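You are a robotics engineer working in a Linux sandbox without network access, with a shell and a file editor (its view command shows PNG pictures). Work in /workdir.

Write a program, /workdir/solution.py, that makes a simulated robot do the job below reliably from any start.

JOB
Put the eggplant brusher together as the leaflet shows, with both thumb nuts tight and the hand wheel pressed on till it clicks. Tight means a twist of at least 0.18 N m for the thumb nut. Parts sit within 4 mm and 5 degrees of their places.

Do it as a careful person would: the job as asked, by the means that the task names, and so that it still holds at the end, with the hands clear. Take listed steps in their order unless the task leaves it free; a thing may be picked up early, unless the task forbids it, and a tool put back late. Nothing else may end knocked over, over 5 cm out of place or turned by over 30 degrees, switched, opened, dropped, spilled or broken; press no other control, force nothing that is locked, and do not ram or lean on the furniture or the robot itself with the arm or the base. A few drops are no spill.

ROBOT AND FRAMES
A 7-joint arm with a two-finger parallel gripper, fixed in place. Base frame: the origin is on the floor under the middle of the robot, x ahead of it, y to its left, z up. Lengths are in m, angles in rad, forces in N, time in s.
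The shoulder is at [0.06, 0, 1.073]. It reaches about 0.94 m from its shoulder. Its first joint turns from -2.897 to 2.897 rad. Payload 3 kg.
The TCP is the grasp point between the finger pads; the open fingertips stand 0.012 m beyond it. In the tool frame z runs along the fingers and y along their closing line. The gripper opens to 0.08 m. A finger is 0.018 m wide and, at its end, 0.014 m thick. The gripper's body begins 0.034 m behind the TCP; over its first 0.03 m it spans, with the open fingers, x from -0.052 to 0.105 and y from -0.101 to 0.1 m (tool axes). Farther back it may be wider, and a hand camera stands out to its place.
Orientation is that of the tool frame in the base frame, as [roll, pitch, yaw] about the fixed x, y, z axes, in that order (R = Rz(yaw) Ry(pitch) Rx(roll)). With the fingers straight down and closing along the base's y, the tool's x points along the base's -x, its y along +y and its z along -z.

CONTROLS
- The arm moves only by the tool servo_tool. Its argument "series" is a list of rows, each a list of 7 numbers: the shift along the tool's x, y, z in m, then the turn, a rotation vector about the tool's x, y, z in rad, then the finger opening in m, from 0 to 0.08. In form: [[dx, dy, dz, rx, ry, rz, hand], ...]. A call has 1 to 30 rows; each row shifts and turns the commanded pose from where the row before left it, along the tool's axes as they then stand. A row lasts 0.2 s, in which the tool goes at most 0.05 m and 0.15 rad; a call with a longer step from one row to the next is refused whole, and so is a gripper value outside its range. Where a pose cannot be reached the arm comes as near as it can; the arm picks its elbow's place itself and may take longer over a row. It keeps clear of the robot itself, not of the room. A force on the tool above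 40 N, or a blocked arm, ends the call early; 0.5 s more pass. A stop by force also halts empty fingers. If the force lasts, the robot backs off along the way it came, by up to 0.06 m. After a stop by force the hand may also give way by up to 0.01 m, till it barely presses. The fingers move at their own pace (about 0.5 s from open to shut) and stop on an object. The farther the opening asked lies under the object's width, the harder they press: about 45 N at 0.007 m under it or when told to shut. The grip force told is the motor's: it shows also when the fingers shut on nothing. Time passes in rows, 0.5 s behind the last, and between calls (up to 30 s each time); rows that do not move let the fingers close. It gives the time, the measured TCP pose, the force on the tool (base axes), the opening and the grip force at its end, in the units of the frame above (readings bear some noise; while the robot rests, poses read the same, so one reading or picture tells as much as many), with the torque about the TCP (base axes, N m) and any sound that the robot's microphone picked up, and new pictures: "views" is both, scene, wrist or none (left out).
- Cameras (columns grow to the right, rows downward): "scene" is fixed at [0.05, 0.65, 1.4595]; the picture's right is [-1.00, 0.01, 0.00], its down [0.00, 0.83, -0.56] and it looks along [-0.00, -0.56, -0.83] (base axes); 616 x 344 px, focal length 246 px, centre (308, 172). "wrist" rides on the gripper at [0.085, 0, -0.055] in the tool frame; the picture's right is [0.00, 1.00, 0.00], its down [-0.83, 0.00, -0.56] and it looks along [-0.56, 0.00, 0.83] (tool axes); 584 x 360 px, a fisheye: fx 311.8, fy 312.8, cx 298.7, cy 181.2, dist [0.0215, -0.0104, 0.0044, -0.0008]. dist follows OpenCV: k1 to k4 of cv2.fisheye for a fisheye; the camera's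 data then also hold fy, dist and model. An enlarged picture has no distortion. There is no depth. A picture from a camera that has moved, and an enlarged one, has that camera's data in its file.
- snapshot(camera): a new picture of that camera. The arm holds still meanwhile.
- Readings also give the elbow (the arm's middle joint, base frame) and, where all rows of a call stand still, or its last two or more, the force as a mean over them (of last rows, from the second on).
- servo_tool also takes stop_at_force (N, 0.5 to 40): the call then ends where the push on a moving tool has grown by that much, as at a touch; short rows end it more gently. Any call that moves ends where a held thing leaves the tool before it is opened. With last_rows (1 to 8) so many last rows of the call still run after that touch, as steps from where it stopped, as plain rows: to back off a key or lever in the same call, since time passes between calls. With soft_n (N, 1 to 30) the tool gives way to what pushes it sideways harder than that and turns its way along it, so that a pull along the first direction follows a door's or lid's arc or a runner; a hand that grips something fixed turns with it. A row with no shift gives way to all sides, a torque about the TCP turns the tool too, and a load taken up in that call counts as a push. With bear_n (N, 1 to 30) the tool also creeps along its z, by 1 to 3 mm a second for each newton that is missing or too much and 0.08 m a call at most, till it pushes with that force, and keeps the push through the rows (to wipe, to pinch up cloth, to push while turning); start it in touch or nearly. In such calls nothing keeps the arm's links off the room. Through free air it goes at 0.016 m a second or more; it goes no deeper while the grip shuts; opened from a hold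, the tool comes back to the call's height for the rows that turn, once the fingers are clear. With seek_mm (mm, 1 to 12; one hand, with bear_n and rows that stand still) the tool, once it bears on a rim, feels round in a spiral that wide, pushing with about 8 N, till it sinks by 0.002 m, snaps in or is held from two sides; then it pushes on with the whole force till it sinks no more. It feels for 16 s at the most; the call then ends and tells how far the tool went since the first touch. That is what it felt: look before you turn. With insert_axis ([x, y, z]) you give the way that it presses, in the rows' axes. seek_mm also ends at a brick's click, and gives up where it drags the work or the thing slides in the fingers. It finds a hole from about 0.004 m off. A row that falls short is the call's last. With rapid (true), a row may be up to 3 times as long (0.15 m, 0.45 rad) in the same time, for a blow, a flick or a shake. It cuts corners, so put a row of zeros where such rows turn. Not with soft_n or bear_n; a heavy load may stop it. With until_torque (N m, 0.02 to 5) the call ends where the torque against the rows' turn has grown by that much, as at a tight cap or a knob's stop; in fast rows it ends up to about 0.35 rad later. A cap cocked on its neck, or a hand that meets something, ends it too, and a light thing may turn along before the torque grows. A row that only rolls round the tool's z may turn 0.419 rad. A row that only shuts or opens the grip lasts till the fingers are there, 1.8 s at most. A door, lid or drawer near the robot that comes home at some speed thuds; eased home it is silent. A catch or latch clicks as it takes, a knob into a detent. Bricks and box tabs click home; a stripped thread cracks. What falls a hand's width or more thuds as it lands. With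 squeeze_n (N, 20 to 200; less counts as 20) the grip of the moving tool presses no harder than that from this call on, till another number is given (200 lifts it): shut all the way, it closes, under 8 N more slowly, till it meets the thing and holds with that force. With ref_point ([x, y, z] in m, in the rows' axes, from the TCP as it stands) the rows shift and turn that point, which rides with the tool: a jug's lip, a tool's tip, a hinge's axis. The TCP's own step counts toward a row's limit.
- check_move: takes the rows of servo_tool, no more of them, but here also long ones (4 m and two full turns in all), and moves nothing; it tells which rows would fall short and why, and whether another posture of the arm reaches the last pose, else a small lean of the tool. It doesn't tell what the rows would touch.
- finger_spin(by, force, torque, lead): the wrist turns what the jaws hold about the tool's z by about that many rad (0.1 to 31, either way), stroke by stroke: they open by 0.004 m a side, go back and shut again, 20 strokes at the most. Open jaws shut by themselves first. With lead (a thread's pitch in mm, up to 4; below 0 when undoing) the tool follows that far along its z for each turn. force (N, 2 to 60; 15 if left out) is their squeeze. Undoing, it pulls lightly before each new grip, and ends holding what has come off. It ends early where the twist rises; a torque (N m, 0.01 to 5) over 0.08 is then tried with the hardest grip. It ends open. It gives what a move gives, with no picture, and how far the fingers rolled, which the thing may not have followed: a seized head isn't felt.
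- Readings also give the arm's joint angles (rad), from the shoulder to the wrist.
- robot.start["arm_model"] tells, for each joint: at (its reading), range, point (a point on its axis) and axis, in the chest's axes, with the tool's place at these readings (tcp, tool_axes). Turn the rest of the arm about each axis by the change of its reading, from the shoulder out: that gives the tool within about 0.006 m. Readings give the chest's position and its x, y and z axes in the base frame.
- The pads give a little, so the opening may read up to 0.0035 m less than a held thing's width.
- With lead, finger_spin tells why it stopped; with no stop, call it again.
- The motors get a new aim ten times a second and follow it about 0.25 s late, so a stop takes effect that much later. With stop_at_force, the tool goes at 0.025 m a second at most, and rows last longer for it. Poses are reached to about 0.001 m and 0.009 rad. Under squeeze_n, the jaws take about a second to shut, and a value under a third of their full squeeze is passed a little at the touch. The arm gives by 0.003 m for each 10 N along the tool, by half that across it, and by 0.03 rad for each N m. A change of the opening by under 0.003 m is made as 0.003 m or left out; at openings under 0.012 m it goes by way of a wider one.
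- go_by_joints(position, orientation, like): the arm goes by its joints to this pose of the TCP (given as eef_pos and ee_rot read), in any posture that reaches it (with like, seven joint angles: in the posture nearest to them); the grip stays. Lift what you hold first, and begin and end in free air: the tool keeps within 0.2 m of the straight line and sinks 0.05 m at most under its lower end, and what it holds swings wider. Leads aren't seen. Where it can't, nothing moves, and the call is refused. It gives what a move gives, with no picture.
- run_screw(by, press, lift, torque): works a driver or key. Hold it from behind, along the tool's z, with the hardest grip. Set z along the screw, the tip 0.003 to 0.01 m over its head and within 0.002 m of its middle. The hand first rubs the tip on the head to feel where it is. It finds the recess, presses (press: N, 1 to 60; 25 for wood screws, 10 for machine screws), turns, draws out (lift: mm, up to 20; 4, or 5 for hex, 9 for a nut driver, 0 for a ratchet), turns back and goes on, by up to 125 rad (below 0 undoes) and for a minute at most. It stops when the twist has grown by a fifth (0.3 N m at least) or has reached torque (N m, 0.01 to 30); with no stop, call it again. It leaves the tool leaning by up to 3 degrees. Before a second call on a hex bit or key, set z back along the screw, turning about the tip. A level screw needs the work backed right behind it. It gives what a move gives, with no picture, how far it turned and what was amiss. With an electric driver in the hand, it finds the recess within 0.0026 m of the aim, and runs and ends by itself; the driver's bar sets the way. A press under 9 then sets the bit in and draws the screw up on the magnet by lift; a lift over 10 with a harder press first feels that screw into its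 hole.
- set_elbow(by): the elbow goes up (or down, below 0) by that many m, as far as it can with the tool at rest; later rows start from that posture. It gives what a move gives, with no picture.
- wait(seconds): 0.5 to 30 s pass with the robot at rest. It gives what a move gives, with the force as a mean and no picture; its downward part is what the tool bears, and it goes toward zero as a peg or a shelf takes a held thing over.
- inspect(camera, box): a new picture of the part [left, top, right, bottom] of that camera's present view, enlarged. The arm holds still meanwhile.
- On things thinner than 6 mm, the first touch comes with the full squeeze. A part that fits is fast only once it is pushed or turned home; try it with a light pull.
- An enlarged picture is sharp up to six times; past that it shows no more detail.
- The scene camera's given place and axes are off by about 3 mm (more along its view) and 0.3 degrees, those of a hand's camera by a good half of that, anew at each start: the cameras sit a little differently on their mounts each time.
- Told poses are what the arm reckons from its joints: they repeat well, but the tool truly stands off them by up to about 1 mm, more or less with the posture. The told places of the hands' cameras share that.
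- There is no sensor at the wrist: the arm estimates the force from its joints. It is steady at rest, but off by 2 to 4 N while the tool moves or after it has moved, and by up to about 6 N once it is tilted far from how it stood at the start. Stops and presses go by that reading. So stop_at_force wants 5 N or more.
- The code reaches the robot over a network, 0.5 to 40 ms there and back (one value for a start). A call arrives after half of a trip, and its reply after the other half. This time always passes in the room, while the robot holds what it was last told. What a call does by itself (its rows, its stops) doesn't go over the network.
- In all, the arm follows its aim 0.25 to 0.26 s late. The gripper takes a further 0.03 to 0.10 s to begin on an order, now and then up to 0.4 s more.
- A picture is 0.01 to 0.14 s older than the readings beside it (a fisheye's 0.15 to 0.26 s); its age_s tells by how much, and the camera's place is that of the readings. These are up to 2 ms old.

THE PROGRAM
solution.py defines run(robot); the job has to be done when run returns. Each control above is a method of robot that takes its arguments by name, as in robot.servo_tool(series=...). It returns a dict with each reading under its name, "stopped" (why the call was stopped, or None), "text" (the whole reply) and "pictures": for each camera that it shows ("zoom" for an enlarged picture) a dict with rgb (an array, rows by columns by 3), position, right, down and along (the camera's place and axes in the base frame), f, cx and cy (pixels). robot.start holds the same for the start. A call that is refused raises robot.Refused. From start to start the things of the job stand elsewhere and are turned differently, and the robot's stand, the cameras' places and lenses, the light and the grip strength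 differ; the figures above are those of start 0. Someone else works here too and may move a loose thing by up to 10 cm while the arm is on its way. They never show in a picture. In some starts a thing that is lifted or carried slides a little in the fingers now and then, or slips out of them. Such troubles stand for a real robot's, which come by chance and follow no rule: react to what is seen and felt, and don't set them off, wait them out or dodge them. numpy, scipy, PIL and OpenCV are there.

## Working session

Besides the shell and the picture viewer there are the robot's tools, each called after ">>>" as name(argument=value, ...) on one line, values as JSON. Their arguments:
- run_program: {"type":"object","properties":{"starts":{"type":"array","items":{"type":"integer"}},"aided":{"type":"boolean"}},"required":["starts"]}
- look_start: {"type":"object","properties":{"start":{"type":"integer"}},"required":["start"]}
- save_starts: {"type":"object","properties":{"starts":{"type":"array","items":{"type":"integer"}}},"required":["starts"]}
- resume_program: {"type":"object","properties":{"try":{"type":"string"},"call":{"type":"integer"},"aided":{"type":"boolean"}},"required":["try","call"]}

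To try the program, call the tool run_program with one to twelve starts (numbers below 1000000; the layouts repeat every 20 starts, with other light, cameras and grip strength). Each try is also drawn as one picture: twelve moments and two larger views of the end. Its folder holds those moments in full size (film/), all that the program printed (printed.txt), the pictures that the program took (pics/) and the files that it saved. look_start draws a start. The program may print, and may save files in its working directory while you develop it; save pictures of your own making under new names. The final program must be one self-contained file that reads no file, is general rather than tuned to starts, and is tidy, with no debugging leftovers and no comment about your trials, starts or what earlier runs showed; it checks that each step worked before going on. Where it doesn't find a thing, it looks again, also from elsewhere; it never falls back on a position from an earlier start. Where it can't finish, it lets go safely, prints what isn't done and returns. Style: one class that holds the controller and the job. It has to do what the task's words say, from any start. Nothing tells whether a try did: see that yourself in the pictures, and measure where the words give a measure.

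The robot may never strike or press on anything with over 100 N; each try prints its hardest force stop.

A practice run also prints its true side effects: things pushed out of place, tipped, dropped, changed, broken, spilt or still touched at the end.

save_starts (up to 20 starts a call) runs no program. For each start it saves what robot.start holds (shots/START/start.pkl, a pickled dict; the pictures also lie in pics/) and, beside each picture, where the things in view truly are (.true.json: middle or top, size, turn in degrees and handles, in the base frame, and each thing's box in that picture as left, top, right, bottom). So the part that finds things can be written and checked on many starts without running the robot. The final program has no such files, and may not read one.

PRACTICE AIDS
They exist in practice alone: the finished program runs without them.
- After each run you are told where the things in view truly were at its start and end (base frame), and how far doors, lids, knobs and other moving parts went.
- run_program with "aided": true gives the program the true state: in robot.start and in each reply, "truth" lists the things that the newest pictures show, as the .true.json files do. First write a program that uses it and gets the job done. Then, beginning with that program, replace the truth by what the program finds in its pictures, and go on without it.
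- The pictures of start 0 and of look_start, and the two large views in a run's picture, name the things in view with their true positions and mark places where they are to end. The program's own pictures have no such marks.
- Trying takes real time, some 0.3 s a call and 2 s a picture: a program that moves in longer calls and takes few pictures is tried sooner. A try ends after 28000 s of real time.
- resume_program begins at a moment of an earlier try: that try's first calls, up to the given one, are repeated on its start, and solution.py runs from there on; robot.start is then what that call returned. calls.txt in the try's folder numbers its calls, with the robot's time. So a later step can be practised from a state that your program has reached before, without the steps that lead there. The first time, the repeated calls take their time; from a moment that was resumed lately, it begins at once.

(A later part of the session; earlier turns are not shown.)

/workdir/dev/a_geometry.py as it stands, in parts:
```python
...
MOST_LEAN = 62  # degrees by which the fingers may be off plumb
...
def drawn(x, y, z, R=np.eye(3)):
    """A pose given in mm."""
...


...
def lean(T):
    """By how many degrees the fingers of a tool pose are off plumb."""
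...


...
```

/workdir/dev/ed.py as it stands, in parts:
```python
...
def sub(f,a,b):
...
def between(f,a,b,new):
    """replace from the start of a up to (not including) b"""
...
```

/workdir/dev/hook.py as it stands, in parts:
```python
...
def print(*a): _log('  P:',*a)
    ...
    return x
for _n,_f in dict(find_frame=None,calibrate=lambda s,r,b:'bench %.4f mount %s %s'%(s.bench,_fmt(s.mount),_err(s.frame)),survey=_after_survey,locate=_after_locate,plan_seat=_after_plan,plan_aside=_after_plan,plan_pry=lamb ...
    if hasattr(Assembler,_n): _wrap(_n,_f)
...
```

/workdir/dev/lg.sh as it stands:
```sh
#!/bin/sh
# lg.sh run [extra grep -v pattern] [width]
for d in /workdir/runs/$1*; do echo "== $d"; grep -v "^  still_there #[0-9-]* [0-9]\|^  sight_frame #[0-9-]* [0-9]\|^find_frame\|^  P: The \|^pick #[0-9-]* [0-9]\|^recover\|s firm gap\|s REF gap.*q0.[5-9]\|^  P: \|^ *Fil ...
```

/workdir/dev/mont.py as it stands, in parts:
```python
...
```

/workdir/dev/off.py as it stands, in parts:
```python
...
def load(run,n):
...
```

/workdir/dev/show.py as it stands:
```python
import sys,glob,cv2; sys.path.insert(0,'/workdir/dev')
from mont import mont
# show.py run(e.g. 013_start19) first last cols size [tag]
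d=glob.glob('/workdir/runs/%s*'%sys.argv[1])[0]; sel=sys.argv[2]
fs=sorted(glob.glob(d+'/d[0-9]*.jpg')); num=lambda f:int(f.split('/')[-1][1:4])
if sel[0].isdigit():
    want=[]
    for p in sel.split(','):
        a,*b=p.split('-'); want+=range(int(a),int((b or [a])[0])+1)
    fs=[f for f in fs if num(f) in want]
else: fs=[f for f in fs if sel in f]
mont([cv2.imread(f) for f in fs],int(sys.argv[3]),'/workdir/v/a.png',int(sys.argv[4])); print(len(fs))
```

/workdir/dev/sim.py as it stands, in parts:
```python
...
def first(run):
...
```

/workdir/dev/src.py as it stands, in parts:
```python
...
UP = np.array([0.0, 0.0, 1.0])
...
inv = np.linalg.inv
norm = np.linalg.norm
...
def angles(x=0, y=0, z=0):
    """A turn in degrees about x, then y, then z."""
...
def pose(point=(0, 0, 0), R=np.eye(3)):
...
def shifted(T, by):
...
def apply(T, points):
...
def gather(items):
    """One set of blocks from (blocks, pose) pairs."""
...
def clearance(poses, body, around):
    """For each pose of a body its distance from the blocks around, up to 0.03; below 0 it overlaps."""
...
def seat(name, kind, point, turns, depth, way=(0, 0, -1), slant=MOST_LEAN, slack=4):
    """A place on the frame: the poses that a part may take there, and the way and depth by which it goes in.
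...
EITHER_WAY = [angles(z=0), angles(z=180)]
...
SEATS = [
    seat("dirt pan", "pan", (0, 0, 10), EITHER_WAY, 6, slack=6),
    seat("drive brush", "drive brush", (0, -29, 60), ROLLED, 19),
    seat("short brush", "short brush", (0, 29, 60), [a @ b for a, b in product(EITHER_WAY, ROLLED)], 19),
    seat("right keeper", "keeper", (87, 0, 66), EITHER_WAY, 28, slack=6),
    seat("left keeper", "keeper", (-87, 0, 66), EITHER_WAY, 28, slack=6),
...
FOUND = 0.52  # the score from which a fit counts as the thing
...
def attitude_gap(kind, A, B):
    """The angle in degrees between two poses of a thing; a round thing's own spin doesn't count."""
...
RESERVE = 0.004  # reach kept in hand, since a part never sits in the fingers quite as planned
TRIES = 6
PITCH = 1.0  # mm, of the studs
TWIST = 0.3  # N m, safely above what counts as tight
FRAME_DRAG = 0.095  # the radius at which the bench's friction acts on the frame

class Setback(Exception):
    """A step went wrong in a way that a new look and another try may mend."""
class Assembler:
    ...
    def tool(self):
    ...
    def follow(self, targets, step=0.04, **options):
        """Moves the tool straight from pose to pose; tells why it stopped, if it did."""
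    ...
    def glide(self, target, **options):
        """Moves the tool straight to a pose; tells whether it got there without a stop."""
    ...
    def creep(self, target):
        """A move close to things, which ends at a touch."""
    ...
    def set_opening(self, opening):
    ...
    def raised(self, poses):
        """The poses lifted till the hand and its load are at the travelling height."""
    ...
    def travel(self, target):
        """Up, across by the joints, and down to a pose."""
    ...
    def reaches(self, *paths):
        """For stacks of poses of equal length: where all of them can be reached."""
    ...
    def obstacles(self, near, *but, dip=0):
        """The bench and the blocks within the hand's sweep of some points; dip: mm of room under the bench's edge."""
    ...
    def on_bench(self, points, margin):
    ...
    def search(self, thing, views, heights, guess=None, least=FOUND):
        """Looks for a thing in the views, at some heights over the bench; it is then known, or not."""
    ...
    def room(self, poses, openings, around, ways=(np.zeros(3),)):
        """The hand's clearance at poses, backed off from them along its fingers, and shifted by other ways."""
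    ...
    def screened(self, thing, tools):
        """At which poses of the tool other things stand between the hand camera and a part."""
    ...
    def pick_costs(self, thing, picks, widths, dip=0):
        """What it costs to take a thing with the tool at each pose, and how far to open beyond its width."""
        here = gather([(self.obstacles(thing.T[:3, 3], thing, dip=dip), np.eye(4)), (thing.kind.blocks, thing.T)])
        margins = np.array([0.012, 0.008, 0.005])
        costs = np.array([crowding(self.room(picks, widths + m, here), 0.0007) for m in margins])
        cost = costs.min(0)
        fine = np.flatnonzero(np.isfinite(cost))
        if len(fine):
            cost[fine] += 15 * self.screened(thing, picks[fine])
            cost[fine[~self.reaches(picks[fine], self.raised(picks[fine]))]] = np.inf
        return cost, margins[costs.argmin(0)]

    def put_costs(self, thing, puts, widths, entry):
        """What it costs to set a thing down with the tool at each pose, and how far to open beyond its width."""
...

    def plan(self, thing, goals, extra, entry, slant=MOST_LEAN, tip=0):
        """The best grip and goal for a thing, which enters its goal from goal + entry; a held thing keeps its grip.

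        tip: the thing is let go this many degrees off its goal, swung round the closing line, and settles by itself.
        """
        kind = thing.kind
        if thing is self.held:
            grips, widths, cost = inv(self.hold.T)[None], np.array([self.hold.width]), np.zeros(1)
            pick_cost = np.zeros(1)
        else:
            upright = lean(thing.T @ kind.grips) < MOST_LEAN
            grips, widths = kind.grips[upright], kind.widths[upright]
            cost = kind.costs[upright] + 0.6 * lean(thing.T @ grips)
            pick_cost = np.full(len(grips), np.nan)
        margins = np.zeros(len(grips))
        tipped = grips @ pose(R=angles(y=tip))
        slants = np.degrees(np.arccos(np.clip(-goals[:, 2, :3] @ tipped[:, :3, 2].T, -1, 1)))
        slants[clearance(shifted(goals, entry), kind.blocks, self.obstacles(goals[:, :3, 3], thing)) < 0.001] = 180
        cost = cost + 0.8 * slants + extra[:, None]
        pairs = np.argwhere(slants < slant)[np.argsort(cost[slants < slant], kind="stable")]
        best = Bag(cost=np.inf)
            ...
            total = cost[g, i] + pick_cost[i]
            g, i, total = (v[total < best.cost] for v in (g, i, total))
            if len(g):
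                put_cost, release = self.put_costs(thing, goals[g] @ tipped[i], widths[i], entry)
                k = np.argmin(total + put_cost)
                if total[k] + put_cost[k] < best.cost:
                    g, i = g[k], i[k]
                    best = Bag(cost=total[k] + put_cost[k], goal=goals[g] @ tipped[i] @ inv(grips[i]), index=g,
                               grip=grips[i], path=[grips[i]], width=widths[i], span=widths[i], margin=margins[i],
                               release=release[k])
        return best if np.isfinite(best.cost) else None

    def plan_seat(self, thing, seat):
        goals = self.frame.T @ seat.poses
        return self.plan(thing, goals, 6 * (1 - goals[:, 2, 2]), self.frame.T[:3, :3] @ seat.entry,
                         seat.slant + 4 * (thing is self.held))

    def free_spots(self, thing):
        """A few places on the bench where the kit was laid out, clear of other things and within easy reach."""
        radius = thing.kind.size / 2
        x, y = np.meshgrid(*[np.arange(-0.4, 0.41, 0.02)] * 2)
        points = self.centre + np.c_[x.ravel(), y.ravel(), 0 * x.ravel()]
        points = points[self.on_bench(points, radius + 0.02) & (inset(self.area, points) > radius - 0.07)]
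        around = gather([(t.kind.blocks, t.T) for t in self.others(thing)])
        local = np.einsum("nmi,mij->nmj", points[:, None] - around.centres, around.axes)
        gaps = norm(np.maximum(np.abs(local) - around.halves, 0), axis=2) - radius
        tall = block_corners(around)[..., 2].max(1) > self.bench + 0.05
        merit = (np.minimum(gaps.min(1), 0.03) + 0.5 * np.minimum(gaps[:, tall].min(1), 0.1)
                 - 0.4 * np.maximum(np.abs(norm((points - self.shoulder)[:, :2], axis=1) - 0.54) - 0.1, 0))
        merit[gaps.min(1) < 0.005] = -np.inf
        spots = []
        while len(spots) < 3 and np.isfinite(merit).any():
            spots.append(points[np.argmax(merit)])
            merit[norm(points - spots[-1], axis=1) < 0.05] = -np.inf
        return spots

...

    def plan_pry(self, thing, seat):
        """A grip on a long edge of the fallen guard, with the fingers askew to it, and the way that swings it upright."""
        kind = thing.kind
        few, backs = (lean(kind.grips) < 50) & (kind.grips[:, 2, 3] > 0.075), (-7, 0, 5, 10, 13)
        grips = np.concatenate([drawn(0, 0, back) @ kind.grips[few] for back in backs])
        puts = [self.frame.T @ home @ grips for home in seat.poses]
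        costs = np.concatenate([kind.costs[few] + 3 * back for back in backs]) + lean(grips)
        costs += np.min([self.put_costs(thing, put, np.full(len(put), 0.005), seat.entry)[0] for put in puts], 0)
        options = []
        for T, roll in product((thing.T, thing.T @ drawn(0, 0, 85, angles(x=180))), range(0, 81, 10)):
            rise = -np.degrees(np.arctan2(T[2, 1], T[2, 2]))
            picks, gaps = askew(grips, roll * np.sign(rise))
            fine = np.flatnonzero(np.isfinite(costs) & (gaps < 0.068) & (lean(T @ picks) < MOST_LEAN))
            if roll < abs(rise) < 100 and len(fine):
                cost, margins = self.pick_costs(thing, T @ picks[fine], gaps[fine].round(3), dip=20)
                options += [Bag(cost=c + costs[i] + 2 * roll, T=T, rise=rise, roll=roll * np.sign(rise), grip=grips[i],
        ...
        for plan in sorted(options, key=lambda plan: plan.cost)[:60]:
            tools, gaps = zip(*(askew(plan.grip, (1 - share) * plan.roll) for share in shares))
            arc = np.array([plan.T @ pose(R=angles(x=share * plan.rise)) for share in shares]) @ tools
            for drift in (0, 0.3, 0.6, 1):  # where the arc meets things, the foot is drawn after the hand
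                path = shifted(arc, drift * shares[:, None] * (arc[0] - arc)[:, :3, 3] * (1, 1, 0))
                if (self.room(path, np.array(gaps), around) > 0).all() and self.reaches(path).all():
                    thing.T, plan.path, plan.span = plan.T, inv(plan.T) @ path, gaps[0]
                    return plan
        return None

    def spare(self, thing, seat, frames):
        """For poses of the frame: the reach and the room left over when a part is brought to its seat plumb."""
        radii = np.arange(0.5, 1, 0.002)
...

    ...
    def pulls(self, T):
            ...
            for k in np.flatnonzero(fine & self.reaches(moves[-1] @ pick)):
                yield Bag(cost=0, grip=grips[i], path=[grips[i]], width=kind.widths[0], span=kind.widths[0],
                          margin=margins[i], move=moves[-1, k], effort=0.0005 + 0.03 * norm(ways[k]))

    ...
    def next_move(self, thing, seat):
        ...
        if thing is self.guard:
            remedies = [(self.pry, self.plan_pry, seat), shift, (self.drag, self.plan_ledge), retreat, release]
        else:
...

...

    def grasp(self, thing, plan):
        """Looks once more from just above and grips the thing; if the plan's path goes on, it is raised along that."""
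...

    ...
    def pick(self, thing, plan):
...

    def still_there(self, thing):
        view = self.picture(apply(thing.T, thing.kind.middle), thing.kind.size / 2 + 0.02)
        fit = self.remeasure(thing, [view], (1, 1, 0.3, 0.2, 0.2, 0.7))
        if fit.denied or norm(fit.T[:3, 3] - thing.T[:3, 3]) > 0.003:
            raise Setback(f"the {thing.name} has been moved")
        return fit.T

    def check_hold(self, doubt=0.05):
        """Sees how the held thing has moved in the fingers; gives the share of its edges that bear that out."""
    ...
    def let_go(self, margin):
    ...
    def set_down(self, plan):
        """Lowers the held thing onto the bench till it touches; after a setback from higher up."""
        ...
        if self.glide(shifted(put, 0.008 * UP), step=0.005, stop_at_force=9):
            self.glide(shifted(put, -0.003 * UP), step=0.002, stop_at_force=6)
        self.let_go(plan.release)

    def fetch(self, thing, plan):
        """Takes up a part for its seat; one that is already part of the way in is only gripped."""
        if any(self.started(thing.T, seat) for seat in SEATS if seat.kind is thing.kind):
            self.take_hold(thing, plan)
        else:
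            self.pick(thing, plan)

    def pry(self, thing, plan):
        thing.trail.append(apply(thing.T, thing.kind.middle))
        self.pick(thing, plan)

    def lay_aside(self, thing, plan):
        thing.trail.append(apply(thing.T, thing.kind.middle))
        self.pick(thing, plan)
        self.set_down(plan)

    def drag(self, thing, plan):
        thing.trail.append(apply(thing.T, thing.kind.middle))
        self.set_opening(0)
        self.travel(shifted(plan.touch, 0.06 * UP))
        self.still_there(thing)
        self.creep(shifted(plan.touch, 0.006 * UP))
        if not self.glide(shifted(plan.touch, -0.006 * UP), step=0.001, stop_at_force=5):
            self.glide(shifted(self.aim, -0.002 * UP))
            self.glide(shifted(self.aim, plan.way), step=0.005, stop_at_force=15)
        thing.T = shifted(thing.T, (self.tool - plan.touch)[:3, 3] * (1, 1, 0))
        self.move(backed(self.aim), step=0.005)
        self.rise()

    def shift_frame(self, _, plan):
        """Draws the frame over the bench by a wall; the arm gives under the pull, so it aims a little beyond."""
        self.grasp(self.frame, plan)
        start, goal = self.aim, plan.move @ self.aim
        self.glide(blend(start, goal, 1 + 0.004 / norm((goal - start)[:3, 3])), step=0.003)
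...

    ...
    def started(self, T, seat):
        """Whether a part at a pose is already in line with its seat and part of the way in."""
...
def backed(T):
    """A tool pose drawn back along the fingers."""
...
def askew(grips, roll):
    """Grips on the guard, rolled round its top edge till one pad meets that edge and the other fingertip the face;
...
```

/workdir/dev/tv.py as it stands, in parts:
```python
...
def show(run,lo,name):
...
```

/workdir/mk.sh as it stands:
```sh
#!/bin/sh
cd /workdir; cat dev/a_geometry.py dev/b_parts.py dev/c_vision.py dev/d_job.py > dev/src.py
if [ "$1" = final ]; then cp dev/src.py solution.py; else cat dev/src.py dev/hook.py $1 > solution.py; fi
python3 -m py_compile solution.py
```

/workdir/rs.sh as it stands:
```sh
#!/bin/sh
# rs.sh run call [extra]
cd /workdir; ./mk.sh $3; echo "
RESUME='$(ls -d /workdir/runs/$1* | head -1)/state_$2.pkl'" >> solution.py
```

```bash
cd /workdir; cat dev/ed.py; python3 - <<'E'
exec(open('dev/ed.py').read())
sub(J,'''        if fit.score < FOUND - 0.1 or norm(apply(fit.T, kind.middle) - apply(goal, kind.middle)) > 0.003 \\
                or attitude_gap(kind, fit.T, goal) > 4:
''','''        off = norm(apply(fit.T, kind.middle) - apply(goal, kind.middle))
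        if fit.quality < 0.55 or off > 0.003 or attitude_gap(kind, fit.T, goal) > 4:
''')
sub(J,'''        if fit.denied or norm(fit.T[:3, 3] - thing.T[:3, 3]) > 0.003:
''','''        if fit.seen < 0.25:
            return thing.T
        if fit.denied or norm(fit.T[:3, 3] - thing.T[:3, 3]) > 0.003:
''')
sub(J,'TRIES = 6','TRIES = 10')
sub(J,'''FRAME_DRAG = 0.095''','''LIFTS = np.arange(0, 0.08, 0.015)[:, None] * UP
FRAME_DRAG = 0.095''')
sub(J,'''        here = gather([(self.obstacles(thing.T[:3, 3], thing, dip=dip), np.eye(4)), (thing.kind.blocks, thing.T)])
''','''        around = self.obstacles(thing.T[:3, 3], thing, dip=dip)
        here = gather([(around, np.eye(4)), (thing.kind.blocks, thing.T)])
''')
sub(J,'''            cost[fine[~self.reaches(picks[fine], self.raised(picks[fine]))]] = np.inf
        return cost, margins[costs.argmin(0)]

    def put_costs''','''            free = self.room(picks[fine], widths[fine] + margins[-1], around, LIFTS[1:]) > 0
            cost[fine[~(free & self.reaches(picks[fine], self.raised(picks[fine])))]] = np.inf
        return cost, margins[costs.argmin(0)]

    def snags(self, thing, poses):
        """Whether a thing that went through some poses would run into something that it doesn't touch at the first."""
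        gaps = clearance(poses, thing.kind.blocks, self.obstacles(poses[:, :3, 3], thing))
        return gaps.min() < min(gaps[0], 0) - 0.002

    def put_costs''')
sub(J,'''            pick_cost = np.zeros(1)
        else:
''','''            pick_cost = np.zeros(1)
        elif self.snags(thing, np.array([shifted(thing.T, lift) for lift in LIFTS])):
            return None
        else:
''')
sub(J,'''        local = np.einsum("nmi,mij->nmj", points[:, None] - around.centres, around.axes)
        gaps = norm(np.maximum(np.abs(local) - around.halves, 0), axis=2) - radius
''','''        local = np.einsum("hnmi,mij->hnmj", (LIFTS[:, None] + points)[:, :, None] - around.centres, around.axes)
        gaps = norm(np.maximum(np.abs(local) - around.halves, 0), axis=3).min(0) - radius
''')
E
cat > dev/fs.py <<'E'
exec(open('/workdir/dev/off.py').read())
import re
for d in sorted(glob.glob('/workdir/runs/047*')+glob.glob('/workdir/runs/042*')):
    m=re.search(r'splash guard try 0 at #(\d+)',open(d+'/log.txt').read())
    if not m: continue
    run=d.split('/')[-1]; a=load(run,int(m[1]))
    s0=load(run,min(int(re.search(r'state_(\d+)',f)[1]) for f in glob.glob(d+'/state_*')))
    a.area=s0.area
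    sp=a.free_spots(a.guard)
    print(run,int(run.split('start')[1])%20,[np.round(apply(inv(a.frame.T),p)[:2]*1000) for p in sp])
E
export OMP_NUM_THREADS=1; python3 dev/fs.py
```

```text
V='/workdir/dev/c_vision.py'; P='/workdir/dev/b_parts.py'; J='/workdir/dev/d_job.py'; G='/workdir/dev/a_geometry.py'; H='/workdir/dev/hook.py'
def sub(f,a,b):
    s=open(f).read(); assert s.count(a)==1,(f,s.count(a),a); open(f,'w').write(s.replace(a,b))
def between(f,a,b,new):
    """replace from the start of a up to (not including) b"""
    s=open(f).read(); assert s.count(a)==1,(f,s.count(a),a); i=s.index(a); j=s.index(b,i+1) if b else len(s); open(f,'w').write(s[:i]+new+s[j:])
042_start300 0 []
042_start302 2 []
042_start303 3 []
042_start306 6 []
042_start307 7 []
042_start308 8 [array([-154., -214.])]
042_start309 9 []
042_start313 13 []
042_start316 16 []
042_start325 5 []
042_start334 14 []
042_start335 15 []
047_start310 10 [array([ 35., 176.])]
047_start311 11 []
047_start312 12 []
047_start314 14 [array([ 68., 174.])]
047_start317 17 []
047_start318 18 []
047_start319 19 []
047_start320 0 []
047_start321 1 []
047_start322 2 []
047_start324 4 []
```

```bash
cd /workdir; python3 - <<'E'
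exec(open('dev/ed.py').read())
sub(J,'''    def plan_pry(self, thing, seat):''','''    def plan_pry(self, thing):''')
sub(J,'''        puts = [self.frame.T @ home @ grips for home in seat.poses]
        costs = np.concatenate([kind.costs[few] + 3 * back for back in backs]) + lean(grips)
        costs += np.min([self.put_costs(thing, put, np.full(len(put), 0.005), seat.entry)[0] for put in puts], 0)
''','''        costs = np.concatenate([kind.costs[few] + 3 * back for back in backs]) + lean(grips)
''')
sub(J,'''np.flatnonzero(np.isfinite(costs) & (gaps < 0.068) & (lean(T @ picks) < MOST_LEAN))''','''np.flatnonzero((gaps < 0.068) & (lean(T @ picks) < MOST_LEAN))''')
sub(J,'''                if (self.room(path, np.array(gaps), around) > 0).all() and self.reaches(path).all():
''','''                free = (self.room(path, np.array(gaps), around) > 0).all() and not self.snags(thing, path @ inv(tools))
                if free and self.reaches(path).all():
''')
sub(J,'''            tools, gaps = zip(*(askew(plan.grip, (1 - share) * plan.roll) for share in shares))
''','''            tools, gaps = map(np.array, zip(*(askew(plan.grip, (1 - share) * plan.roll) for share in shares)))
''')
sub(J,'''self.room(path, np.array(gaps), around)''','''self.room(path, gaps, around)''')
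sub(J,'''(self.pry, self.plan_pry, seat)''','''(self.pry, self.plan_pry)''')
sub(J,'''    def pry(self, thing, plan):
        thing.trail.append(apply(thing.T, thing.kind.middle))
        self.pick(thing, plan)
''','''    def pry(self, thing, plan):
        """Raises the fallen guard, and stands it on the empty board to be gripped afresh."""
        thing.trail.append(apply(thing.T, thing.kind.middle))
        self.pick(thing, plan)
        if self.board.T is not None:
            stands = np.array([self.board.T @ drawn(x, -12, 8, R) for x, R in product((0, -35, -70), EITHER_WAY)])
            plan = self.plan(thing, stands, np.zeros(len(stands)), 0.02 * UP)
            if plan:
                self.set_down(plan)
''')
sub(J,'''self.glide(shifted(put, -0.003 * UP), step=0.002, stop_at_force=6)''','''self.glide(shifted(put, -0.01 * UP), step=0.002, stop_at_force=6)''')
E
grep -n "^def inv" -A8 dev/a_geometry.py; ./mk.sh dev/x_drop.py; ls runs/047_start312/*.pkl runs/047_start315/*.pkl
```

```text
runs/047_start312/state_110.pkl
runs/047_start312/state_149.pkl
runs/047_start312/state_188.pkl
runs/047_start312/state_227.pkl
runs/047_start312/state_274.pkl
runs/047_start312/state_32.pkl
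runs/047_start312/state_324.pkl
runs/047_start312/state_365.pkl
runs/047_start312/state_405.pkl
runs/047_start312/state_424.pkl
runs/047_start312/state_71.pkl
runs/047_start312/views.pkl
runs/047_start315/state_111.pkl
runs/047_start315/state_150.pkl
runs/047_start315/state_189.pkl
runs/047_start315/state_246.pkl
runs/047_start315/state_267.pkl
runs/047_start315/state_295.pkl
runs/047_start315/state_302.pkl
runs/047_start315/state_32.pkl
runs/047_start315/state_348.pkl
runs/047_start315/state_372.pkl
runs/047_start315/state_72.pkl
runs/047_start315/views.pkl
```

```bash
cd /workdir; sed -n 1,110p dev/a_geometry.py
```

```text
"""Assembles the eggplant brusher: pan, brushes, keepers, thumb nuts, hand wheel, splash guard.

Every thing is found by its colour and outline in the hand camera's pictures and then measured by
fitting its edges. Grips are chosen against a block model of the hand and of what stands around.
Drawings of the parts are in mm and degrees; all else is in m and rad.
"""
from itertools import islice, product
from types import SimpleNamespace as Bag

import cv2
import numpy as np
from scipy.spatial.transform import Rotation

MM = 1e-3
UP = np.array([0.0, 0.0, 1.0])
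DOWN = np.diag([-1.0, 1.0, -1.0])  # the tool's axes with the fingers straight down
MOST_LEAN = 62  # degrees by which the fingers may be off plumb
inv = np.linalg.inv
norm = np.linalg.norm


# ---------------------------------------------------------------- geometry

def turn(vector):
    return Rotation.from_rotvec(vector).as_matrix()


def turn_vector(R):
    return Rotation.from_matrix(R).as_rotvec()


def angles(x=0, y=0, z=0):
    """A turn in degrees about x, then y, then z."""
    return Rotation.from_euler("xyz", [x, y, z], degrees=True).as_matrix()


def pose(point=(0, 0, 0), R=np.eye(3)):
    T = np.eye(4)
    T[:3, :3], T[:3, 3] = R, point
    return T


def drawn(x, y, z, R=np.eye(3)):
    """A pose given in mm."""
    return pose(np.array([x, y, z]) * MM, R)


def shifted(T, by):
    T = T.copy()
    T[..., :3, 3] += by
    return T


def blend(A, B, share):
    """The pose at a share of the straight way from one pose to another."""
    swing = turn_vector(A[:3, :3].T @ B[:3, :3]) * np.clip(share, 0, 1)
    return pose(A[:3, 3] + share * (B[:3, 3] - A[:3, 3]), A[:3, :3] @ turn(swing))


def apply(T, points):
    return np.asarray(points) @ T[:3, :3].T + T[:3, 3]


def unit(v):
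    return v / np.maximum(norm(v, axis=-1, keepdims=True), 1e-12)


def lean(T):
    """By how many degrees the fingers of a tool pose are off plumb."""
    return np.degrees(np.arccos(np.clip(-T[..., 2, 2], -1, 1)))


def hull(points):
    return cv2.convexHull(np.float32(points[:, :2]))[:, 0]


def inset(outline, points):
    """How far points lie inside a convex outline, seen from above."""
    sides = unit(np.roll(outline, -1, 0) - outline)
    inward = np.c_[-sides[:, 1], sides[:, 0]]
    return (points[..., :2] @ inward.T - (outline * inward).sum(1)).min(-1)


def prism(outline, z0, z1, R=np.eye(3)):
    """A convex solid; each edge holds its two ends and the normals of its two faces."""
    n = len(outline)
    low, high = (np.c_[np.array(outline, float), np.full(n, z)] * MM @ R.T for z in (z0, z1))
    following = np.roll(np.arange(n), -1)
    up = np.tile(R[:, 2], (n, 1))
    side = unit(np.cross(low[following] - low, up))
    normals = np.vstack([side, -up[:1], up[:1]])
    edges = np.concatenate([np.stack([low, low[following], side, -up], 1),
                            np.stack([high, high[following], side, up], 1),
                            np.stack([low[following], high[following], side, side[following]], 1)])
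    return Bag(corners=np.vstack([low, high]), normals=normals, edges=edges,
               offsets=(normals * np.vstack([low, low[:1], high[:1]])).sum(1))


def box(x0, x1, y0, y1, z0, z1):
    (x0, x1), (y0, y1) = sorted((x0, x1)), sorted((y0, y1))
    return prism([(x0, y0), (x1, y0), (x1, y1), (x0, y1)], z0, z1)


def cylinder(radius, z0, z1, R=np.eye(3), centre=(0, 0), sides=24):
    a = np.arange(sides) * 2 * np.pi / sides
    return prism(np.c_[np.cos(a), np.sin(a)] * radius + centre, z0, z1, R)


def hole(radius, z, facing, R=np.eye(3)):
    """The edges of a hole's rim in a face that looks along +z or -z."""
```

```bash
cd /workdir; ./rs.sh 047_start312 424; tail -2 solution.py
```

```text
RESUME='/workdir/runs/047_start312/state_424.pkl'
```

>>> resume_program(try="047_start312", call=424, aided=true)

```text
start 312: the program ran to its end; ended at 1608 s after 360 calls; force stops 0; side effects: br guard on the floor; picture: runs/048_start312/film.png
truly, at the start (base frame, m): brusher frame middle [0.709, 0.395, 0.791], turned -43.0 degrees; dirt pan middle [0.835, 0.253, 0.751], turned 45.0 degrees; drive brush middle [0.481, 0.563, 0.769], turned -57.0 degrees; short brush middle [0.505, 0.498, 0.769], turned -57.0 degrees; bearing keeper middle [0.529, 0.25, 0.758], turned 22.0 degrees; bearing keeper middle [0.416, 0.371, 0.75], turned -85.0 degrees; splash guard middle [0.639, 0.212, 0.79], turned -42.0 degrees; thumb nut middle [0.498, 0.345, 0.752], turned -133.0 degrees; thumb nut middle [0.693, 0.235, 0.748], turned -116.0 degrees; hand wheel middle [0.696, 0.114, 0.775], turned -132.0 degrees; fittings board middle [0.602, 0.204, 0.752], turned -42.0 degrees; roller rest middle [0.486, 0.527, 0.747], turned -57.0 degrees
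truly, at the end (base frame, m): brusher frame middle [0.688, 0.41, 0.791], turned -29.0 degrees; dirt pan middle [0.688, 0.409, 0.761], turned -29.0 degrees; drive brush middle [0.687, 0.378, 0.801], turned -119.0 degrees; short brush middle [0.703, 0.435, 0.801], turned -119.0 degrees; bearing keeper middle [0.612, 0.453, 0.817], turned 151.0 degrees; bearing keeper middle [0.764, 0.369, 0.817], turned -29.0 degrees; splash guard middle [0.254, -0.437, 0.002], turned 74.0 degrees; thumb nut middle [0.612, 0.453, 0.835], turned -137.0 degrees; thumb nut middle [0.764, 0.368, 0.835], turned 123.0 degrees; hand wheel middle [0.776, 0.328, 0.801], turned 61.0 degrees; seed packet middle [0.418, 0.636, 0.749], turned -48.0 degrees; brown mailer right back ear middle [0.281, 0.734, 0.741], turned to 0.0 degrees (shut 90.0, open 0.0); brown mailer right inner wall middle [0.282, 0.623, 0.741], turned to -0.0 degrees (shut 90.0, open 0.0); brown mailer right lid wing middle [0.332, 0.796, 0.741], turned to 0.0 degrees (shut 90.0, open 0.0); brown mailer right wall top middle [0.259, 0.646, 0.741], turned to -0.0 degrees (shut 90.0, open 0.0); seed packet middle [0.326, 0.544, 0.749], turned -41.0 degrees
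truly, parts that move: brown mailer right inner wall turns from 90 (shut) to 0 (open) degrees: -0 at the start, -0 to -0 on the way, -0 at the end; light switch rocker turns from -7 (shut) to 7 (open) degrees: 7 at the start, 7 to 7 on the way, 7 at the end; second light switch rocker turns from -7 (shut) to 7 (open) degrees: 7 at the start, 7 to 7 on the way, 7 at the end; brown mailer right wall top turns from 90 (shut) to 0 (open) degrees: -0 at the start, -0 to -0 on the way, -0 at the end; brown mailer right back ear turns from 90 (shut) to 0 (open) degrees: 0 at the start, 0 to 0 on the way, 0 at the end; brown mailer right outer wall turns from 90 (shut) to 0 (open) degrees: -0 at the start, -0 to -0 on the way, -0 at the end; brown mailer right lid wing turns from 90 (shut) to 0 (open) degrees: 0 at the start, 0 to 0 on the way, 0 at the end; brown mailer back wall turns from 90 (shut) to 0 (open) degrees: -0 at the start, -0 to -0 on the way, -0 at the end
```

```bash
cd /workdir; dev/lg.sh 048 '' 150 | head -70
```

```text
== /workdir/runs/048_start312
--- dirt pan try 0 at #424
--- drive brush try 0 at #424
--- short brush try 0 at #424
--- right keeper try 0 at #424
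--- left keeper try 0 at #424
--- right thumb nut try 0 at #424
--- left thumb nut try 0 at #424
--- hand wheel try 0 at #424
--- splash guard try 0 at #424
survey #424-434 fra:1 gua:2 boa:8 pac:1 pac:1 d3
locate #434-441 guard tilt 83.4 z 2.7 err [-0.1 -0.3 0.3] d5
plan_seat #441-441 guard none
plan_pull #441-441 leeway 15.2 at [-87. 61. 70.] move [-32.4 -1.7 0.0 | 0.0 -0.0 13.4]
locate #453-461 frame tilt 0.1 z 0.1 err [-0.7 0.3 0.9] d8
shift_frame #441-461 [687.2 410.3 740.9 | 0.0 0.1 -29.3]
locate #461-468 guard tilt 84.9 z 3.7 err [-0.6 -0.1 0.2] d10
plan_seat #468-468 guard none
plan_ledge #468-468 way [ 126. -114. 0.] lean 0
drag #468-480 
locate #480-487 guard tilt 90.0 z 2.4 err [ 0.3 -0.2 1.2] d13
plan_seat #487-487 guard none
plan_ledge #487-487 way [ 88. -88. 0.] lean 0
drag #487-498 
locate #498-505 guard tilt 90.0 z 2.4 err [-0.3 -0.3 1.1] d16
plan_seat #505-505 guard none
plan_pry #505-505 cost 201 rise 90 roll 60 at [-75. 0. 89.] lean 31 span 26
 #524 servo_tool: heard: thud
set_down #517-525 
locate #525-532 SETBACK the guard is not where it was
--- splash guard try 1 at #532
survey #532-560 SETBACK not found: guard
--- splash guard try 2 at #560
survey #560-588 SETBACK not found: guard
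--- splash guard try 3 at #588
survey #588-616 SETBACK not found: guard
--- splash guard try 4 at #616
survey #616-644 SETBACK not found: guard
--- splash guard try 5 at #644
survey #644-672 SETBACK not found: guard
--- splash guard try 6 at #672
survey #672-700 SETBACK not found: guard
--- splash guard try 7 at #700
survey #700-728 SETBACK not found: guard
--- splash guard try 8 at #728
survey #728-756 SETBACK not found: guard
--- splash guard try 9 at #756
survey #756-784 SETBACK not found: guard
calls 784 cpu 128
```

```bash
cd /workdir; grep -n "#51[0-9]\|#52[0-9]" runs/048_start312/log.txt | cut -c1-150; python3 dev/show.py 048 17-21 5 380; ls runs/048_start312/film; sed -n '88,104p' runs/048_start312/calls.txt
```

```text
39:  check_hold #514-516 1.2s REF gap 4.2 [0.0 0.3 4.2 | -0.2 1.0 -0.2] q0.52 d18
41:  check_hold #518-520 1.3s firm gap 4.2 [0.0 -0.0 0.0 | 0.0 0.0 0.2] q0.49 d19
42:   #524 servo_tool: heard: thud
43:set_down #517-525 1.5s 
44:locate #525-532 SETBACK the guard is not where it was
5
00_0s.png
01_37s.png
02_93s.png
03_141s.png
04_201s.png
05_288s.png
06_404s.png
07_649s.png
08_1003s.png
09_1179s.png
10_1383s.png
11_1608s.png
88 150.9 s inspect
89 153.0 s servo_tool
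90 158.2 s servo_tool
91 159.2 s wait
92 159.3 s inspect
93 160.4 s wait
94 160.4 s inspect
95 161.4 s servo_tool
96 164.0 s servo_tool
97 165.0 s wait
98 165.0 s inspect
99 166.0 s servo_tool
100 169.4 s servo_tool
101 170.3 s servo_tool
102 171.8 s servo_tool
103 172.8 s servo_tool
104 173.9 s servo_tool
```

View /workdir/v/a.png

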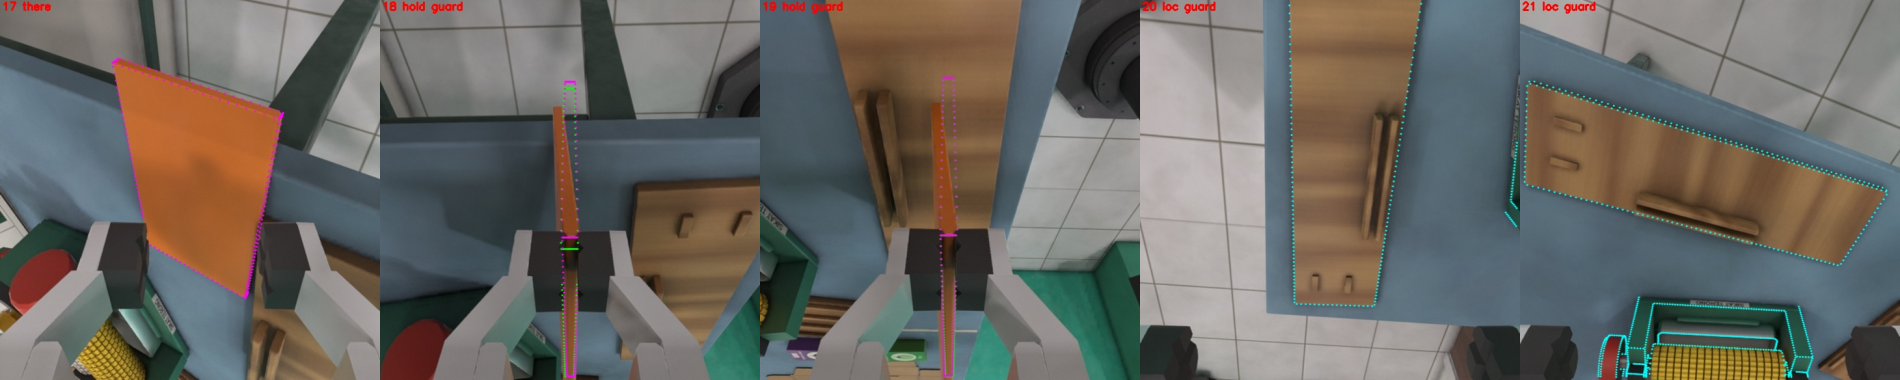

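```bash
cd /workdir; python3 - <<'E'
exec(open('dev/ed.py').read())
between(J,'''    def grasp(self, thing, plan):''','''    def still_there(self''','''    def reach_for(self, thing, plan):
        """Looks once more from just above, and brings the open fingers round the thing."""
        self.set_opening(plan.width + plan.margin)
        self.travel(shifted(backed(thing.T @ plan.grip), 0.04 * UP))
        thing.T = self.still_there(thing)
        self.creep(backed(thing.T @ plan.grip))
        self.creep(thing.T @ plan.grip)

    def shut_on(self, thing, plan):
        self.set_opening(0)
        if not max(plan.width - 0.0045, 0.0007) < self.state["finger_gap"] < plan.width + 0.003:
            self.set_opening(plan.width + plan.margin)
            raise Setback(f"the fingers missed the {thing.name}")

    def take_hold(self, thing, plan):
        """Grips a part and notes how it looks between the fingers, so that a slide will show."""
        self.shut_on(thing, plan)
        miss = apply(inv(self.tool), (thing.T @ plan.grip)[:3, 3]) * (1, 0, 1)
        T = shifted(inv(plan.grip), miss)
        self.held = thing
        self.hold = Bag(T=T, seen=T, origin=thing.T, gap=self.state["finger_gap"], width=plan.width, tries=0)
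        if self.screened(thing, self.tool[None])[0]:
            return
        if self.check_hold(-0.05) < 0.3:
            self.let_go(plan.margin)
            raise Setback(f"the {thing.name} is not between the fingers as it should be")
        if norm(apply(self.hold.T, thing.kind.middle) - apply(T, thing.kind.middle)) < 0.004:
            self.hold.T = T

    def lift(self, thing, plan):
        if not self.glide(shifted(self.aim, 0.03 * UP), step=0.005, stop_at_force=15):
            self.let_go(plan.margin)
            raise Setback(f"the {thing.name} does not come free")

''')
between(J,'''    def fetch(self, thing, plan):''','''    def drag(self''','''    def fetch(self, thing, plan):
        """Takes up a part for its seat; one that is already part of the way in is only gripped."""
        self.reach_for(thing, plan)
        self.take_hold(thing, plan)
        if not any(self.started(thing.T, seat) for seat in SEATS if seat.kind is thing.kind):
            self.lift(thing, plan)

    def pry(self, thing, plan):
        """Swings the fallen guard onto its long edge, and slides the loosened fingers along it to a deep grip."""
        thing.trail.append(apply(thing.T, thing.kind.middle))
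        self.reach_for(thing, plan)
        self.set_opening(0)
        self.follow(thing.T @ plan.path, step=0.005)
        self.glide(shifted(self.aim, -0.004 * UP), step=0.002, stop_at_force=5)
        thing.T = self.tool @ inv(plan.pinch)
        plan = self.plan_seat(thing, plan.seat, self.tool[:3, 1]) or Bag(grip=plan.pinch, width=0.005, margin=0.005)
        self.set_opening(plan.width + 0.005)
        self.glide(thing.T @ plan.grip, step=0.005, stop_at_force=9)
        self.take_hold(thing, plan)
        self.lift(thing, plan)

    def lay_aside(self, thing, plan):
        thing.trail.append(apply(thing.T, thing.kind.middle))
        self.reach_for(thing, plan)
        self.take_hold(thing, plan)
        self.lift(thing, plan)
        self.set_down(plan)

''')
sub(J,'''        self.grasp(self.frame, plan)
''','''        self.reach_for(self.frame, plan)
        self.shut_on(self.frame, plan)
''')
sub(J,'''                               grip=grips[i], path=[grips[i]], width=widths[i], span=widths[i], margin=margins[i],
                               release=release[k])''','''                               grip=grips[i], width=widths[i], margin=margins[i], release=release[k])''')
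sub(J,'''                yield Bag(cost=0, grip=grips[i], path=[grips[i]], width=kind.widths[0], span=kind.widths[0],
                          margin=margins[i], move=moves[-1, k], effort=0.0005 + 0.03 * norm(ways[k]))''','''                yield Bag(cost=0, grip=grips[i], width=kind.widths[0], margin=margins[i], move=moves[-1, k],
                          effort=0.0005 + 0.03 * norm(ways[k]))''')
sub(J,'''slant=MOST_LEAN, tip=0):
        """The best grip and goal for a thing, which enters its goal from goal + entry; a held thing keeps its grip.

        tip: the thing is let go this many degrees off its goal, swung round the closing line, and settles by itself.
''','''slant=MOST_LEAN, tip=0, closing=0 * UP):
        """The best grip and goal for a thing, which enters its goal from goal + entry; a held thing keeps its grip.

        tip: the thing is let go this many degrees off its goal, swung round the closing line, and settles by itself.
        closing: the way that the tool's y has to point.
''')
sub(J,'''            upright = lean(thing.T @ kind.grips) < MOST_LEAN
''','''            upright = (lean(thing.T @ kind.grips) < MOST_LEAN) & ((thing.T @ kind.grips)[:, :3, 1] @ closing >= 0)
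''')
sub(J,'''    def plan_seat(self, thing, seat):''','''    def plan_seat(self, thing, seat, closing=0 * UP):''')
sub(J,'''                         seat.slant + 4 * (thing is self.held))''','''                         seat.slant + 4 * (thing is self.held), closing=closing)''')
between(J,'''    def plan_pry(self, thing):''','''    def spare(self''','''    def plan_pry(self, thing, seat):
        """A pinch on a long edge of the fallen guard, with the fingers askew to it, and the way that swings it upright."""
        kind = thing.kind
        few, backs = (lean(kind.grips) < 50) & (kind.grips[:, 2, 3] > 0.075), (-7, 0, 5, 10, 13)
        pinches = np.concatenate([drawn(0, 0, back) @ kind.grips[few] for back in backs])
        costs = np.concatenate([kind.costs[few] + 3 * back for back in backs]) + lean(pinches)
        options = []
        for T, roll in product((thing.T, thing.T @ drawn(0, 0, 85, angles(x=180))), range(0, 81, 10)):
            rise = -np.degrees(np.arctan2(T[2, 1], T[2, 2]))
            grips, gaps = askew(pinches, roll * np.sign(rise))
            fine = np.flatnonzero((gaps < 0.068) & (lean(T @ grips) < MOST_LEAN))
            if roll < abs(rise) < 100 and len(fine):
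                cost, margins = self.pick_costs(thing, T @ grips[fine], gaps[fine].round(3), dip=20)
                options += [Bag(cost=c + costs[i] + 2 * roll, T=T, rise=rise, roll=roll * np.sign(rise), seat=seat,
                                pinch=pinches[i], grip=grips[i], width=gaps[i], margin=m)
                            for i, c, m in zip(fine, cost, margins) if np.isfinite(c)]
        around, shares = self.obstacles(thing.T[:3, 3], thing, dip=20), np.linspace(0, 1, 9)
        for plan in sorted(options, key=lambda plan: plan.cost)[:60]:
            grips, gaps = map(np.array, zip(*(askew(plan.pinch, (1 - share) * plan.roll) for share in shares)))
            arc = np.array([plan.T @ pose(R=angles(x=share * plan.rise)) for share in shares]) @ grips
            for drift in (0, 0.3, 0.6, 1):  # where the arc meets things, the foot is drawn after the hand
                tools = shifted(arc, drift * shares[:, None] * (arc[0] - arc)[:, :3, 3] * (1, 1, 0))
                plates = tools @ inv(grips)
                if ((self.room(tools, gaps, around) > 0).all() and not self.snags(thing, plates)
                        and self.on_bench(plates[-1, :3, 3], 0.01) and self.reaches(tools).all()):
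                    thing.T, plan.path = plan.T, inv(plan.T) @ tools[1:]
                    return plan
        return None

''')
sub(J,'(self.pry, self.plan_pry)','(self.pry, self.plan_pry, seat)')
sub(H,'''np.round(q.grip[:3,3]*1000),lean(q.T@q.path[0]),q.span*1000)''','''np.round(q.pinch[:3,3]*1000),lean(q.T@q.grip),q.width*1000)''')
sub(H,'pick=None,','fetch=lambda *a:None,lay_aside=lambda *a:None,pry=None,')
E
./rs.sh 047_start312 424
```

```text
(no output)
```

>>> resume_program(try="047_start312", call=424, aided=true)

```text
start 312: the program ran to its end; ended at 1299 s after 181 calls; force stops 0; side effects: none; picture: runs/049_start312/film.png
truly, at the start (base frame, m): brusher frame middle [0.709, 0.395, 0.791], turned -43.0 degrees; dirt pan middle [0.835, 0.253, 0.751], turned 45.0 degrees; drive brush middle [0.481, 0.563, 0.769], turned -57.0 degrees; short brush middle [0.505, 0.498, 0.769], turned -57.0 degrees; bearing keeper middle [0.529, 0.25, 0.758], turned 22.0 degrees; bearing keeper middle [0.416, 0.371, 0.75], turned -85.0 degrees; splash guard middle [0.639, 0.212, 0.79], turned -42.0 degrees; thumb nut middle [0.498, 0.345, 0.752], turned -133.0 degrees; thumb nut middle [0.693, 0.235, 0.748], turned -116.0 degrees; hand wheel middle [0.696, 0.114, 0.775], turned -132.0 degrees; fittings board middle [0.602, 0.204, 0.752], turned -42.0 degrees; roller rest middle [0.486, 0.527, 0.747], turned -57.0 degrees
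truly, at the end (base frame, m): brusher frame middle [0.682, 0.407, 0.791], turned -36.0 degrees; dirt pan middle [0.682, 0.407, 0.761], turned -36.0 degrees; drive brush middle [0.678, 0.375, 0.801], turned -126.0 degrees; short brush middle [0.7, 0.43, 0.801], turned -126.0 degrees; bearing keeper middle [0.612, 0.458, 0.817], turned 144.0 degrees; bearing keeper middle [0.752, 0.356, 0.817], turned -36.0 degrees; splash guard middle [0.717, 0.455, 0.812], turned -36.0 degrees; thumb nut middle [0.611, 0.458, 0.835], turned -144.0 degrees; thumb nut middle [0.752, 0.356, 0.835], turned 116.0 degrees; hand wheel middle [0.76, 0.315, 0.801], turned 54.0 degrees; brusher leaflet middle [0.816, 0.626, 0.873], turned -36.0 degrees; roller rest middle [0.486, 0.527, 0.747], turned -57.0 degrees; fittings board middle [0.601, 0.203, 0.752], turned -42.0 degrees; seed packet middle [0.418, 0.636, 0.749], turned -48.0 degrees
```

```bash
cd /workdir; dev/lg.sh 049 'try 0 at' 150 | head -70
```

```text
== /workdir/runs/049_start312
survey #424-434 fra:1 gua:1 boa:8 pac:1 pac:2 d3
locate #434-441 guard tilt 83.8 z 3.1 err [-0.1 -0. 0.4] d5
plan_seat #441-441 guard none
plan_pull #441-441 leeway 14.9 at [87. 61. 70.] move [-31.6 -9.0 0.0 | 0.0 -0.0 7.2]
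locate #453-461 frame tilt 0.0 z 0.3 err [-0.6 -0. 1. ] d8
shift_frame #441-461 [681.3 407.0 741.0 | -0.0 0.0 -36.2]
locate #461-468 guard tilt 83.6 z 2.8 err [-0.8 0.4 0.3] d10
plan_seat #468-468 guard none
plan_ledge #468-468 way [ 71. -64. 0.] lean 12
drag #468-479 
locate #479-486 guard tilt 90.0 z 2.4 err [-0.5 -0. 1.1] d13
plan_seat #486-486 guard none
plan_ledge #486-486 way [ 88. -88. 0.] lean 20
drag #486-497 
locate #497-504 guard tilt 90.0 z 2.5 err [-0.2 -0. 1.2] d16
plan_seat #504-504 guard none
plan_pry #504-504 cost 185 rise 90 roll 60 at [-75. 0. 89.] lean 30 span 24
plan_seat #514-514 guard cost 0 lean 1/0 at [-35. 0. 72.] margin 12.0/8.0
pry #504-520 
 check_hold #536-538 SLID gap 5.1 [0.0 -0.2 9.2 | -0.2 0.2 -0.3] q0.71 d23
slot_in #531-538 short -13.2
confirm #541-548 SETBACK the splash guard does not sit in its place
 splash guard [0.9 -2.4 3.2 | -0.8 -2.9 -0.1] q0.36 f0.59 seen 1.38 d26
--- splash guard try 1 at #548
locate #548-555 guard tilt 11.7 z 23.0 err [ 4. 5.9 -19.6] d28
plan_seat #555-555 guard cost 24 lean 12/0 at [15. 0. 79.] margin 12.0/8.0
 remeasure #560-560 DENIED guard f-0.32 q0.25 seen 0.72
still_there #558-560 SETBACK the guard has been moved
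fetch #555-560 SETBACK the guard has been moved
--- splash guard try 2 at #561
locate #561-568 guard tilt 26.5 z 46.2 err [-0.1 -0. -0. ] d31
plan_seat #568-568 guard cost 16 lean 27/0 at [-35. 0. 72.] margin 12.0/8.0
slot_in #588-595 short -0.5
confirm #598-605 splash guard [0.0 0.0 -1.6 | 0.3 0.6 -0.3] q0.74 f0.75 seen 1.49 d41
calls 605 cpu 81
```

```bash
cd /workdir; sed -n '/plan_pry/,/^--- splash guard try 2/p' runs/049_start312/log.txt | cut -c1-130; python3 dev/show.py 049 17-28 4 480
```

```text
plan_pry #504-504 8.3s cost 185 rise 90 roll 60 at [-75.   0.  89.] lean 30 span 24
  still_there #507-509 0.1s [-0.6 0.4 -0.6 | 0.0 0.3 0.1]q0.72 f0.88 seen 0.95 d17
plan_seat #514-514 0.8s guard cost 0 lean 1/0 at [-35.   0.  72.] margin 12.0/8.0
  check_hold #517-519 0.2s REF gap 5.1 [-2.6 0.5 -2.2 | -0.1 -0.8 0.4] q0.76 d18
pry #504-520 1.2s 
  sight_frame #524-524 0.2s [-0.5 0.2 0.0 | 0.0 0.0 -0.1]q0.75 f0.69 seen 0.88 d19
  check_hold #524-526 0.3s firm gap 5.1 [0.4 -0.4 0.2 | -0.0 0.1 -0.3] q0.86 d20
  check_hold #528-530 0.3s firm gap 5.1 [-0.3 -0.1 -0.2 | 0.0 0.1 -0.0] q0.83 d21
  check_hold #533-535 0.3s firm gap 5.1 [-0.2 0.1 -0.0 | 0.1 -0.5 0.2] q0.73 d22
  check_hold #536-538 0.3s SLID gap 5.1 [0.0 -0.2 9.2 | -0.2 0.2 -0.3] q0.71 d23
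slot_in #531-538 0.5s short -13.2
  sight_frame #548-548 0.3s [-0.0 -0.1 -0.0 | 0.0 -0.0 -0.0]q0.77 f0.66 seen 1.88 d24
confirm #541-548 SETBACK the splash guard does not sit in its place
   splash guard [0.9 -2.4 3.2 | -0.8 -2.9 -0.1] q0.36 f0.59 seen 1.38 d26
  P: the splash guard does not sit in its place
recover #548-548 0.0s 
--- splash guard try 1 at #548
locate #548-555 4.8s guard tilt 11.7 z 23.0 err [  4.    5.9 -19.6] d28
plan_seat #555-555 0.6s guard cost 24 lean 12/0 at [15.  0. 79.] margin 12.0/8.0
  remeasure #560-560 0.0s DENIED guard f-0.32 q0.25 seen 0.72
still_there #558-560 SETBACK the guard has been moved
fetch #555-560 SETBACK the guard has been moved
  P: the guard has been moved
recover #560-561 0.0s 
--- splash guard try 2 at #561
12
```

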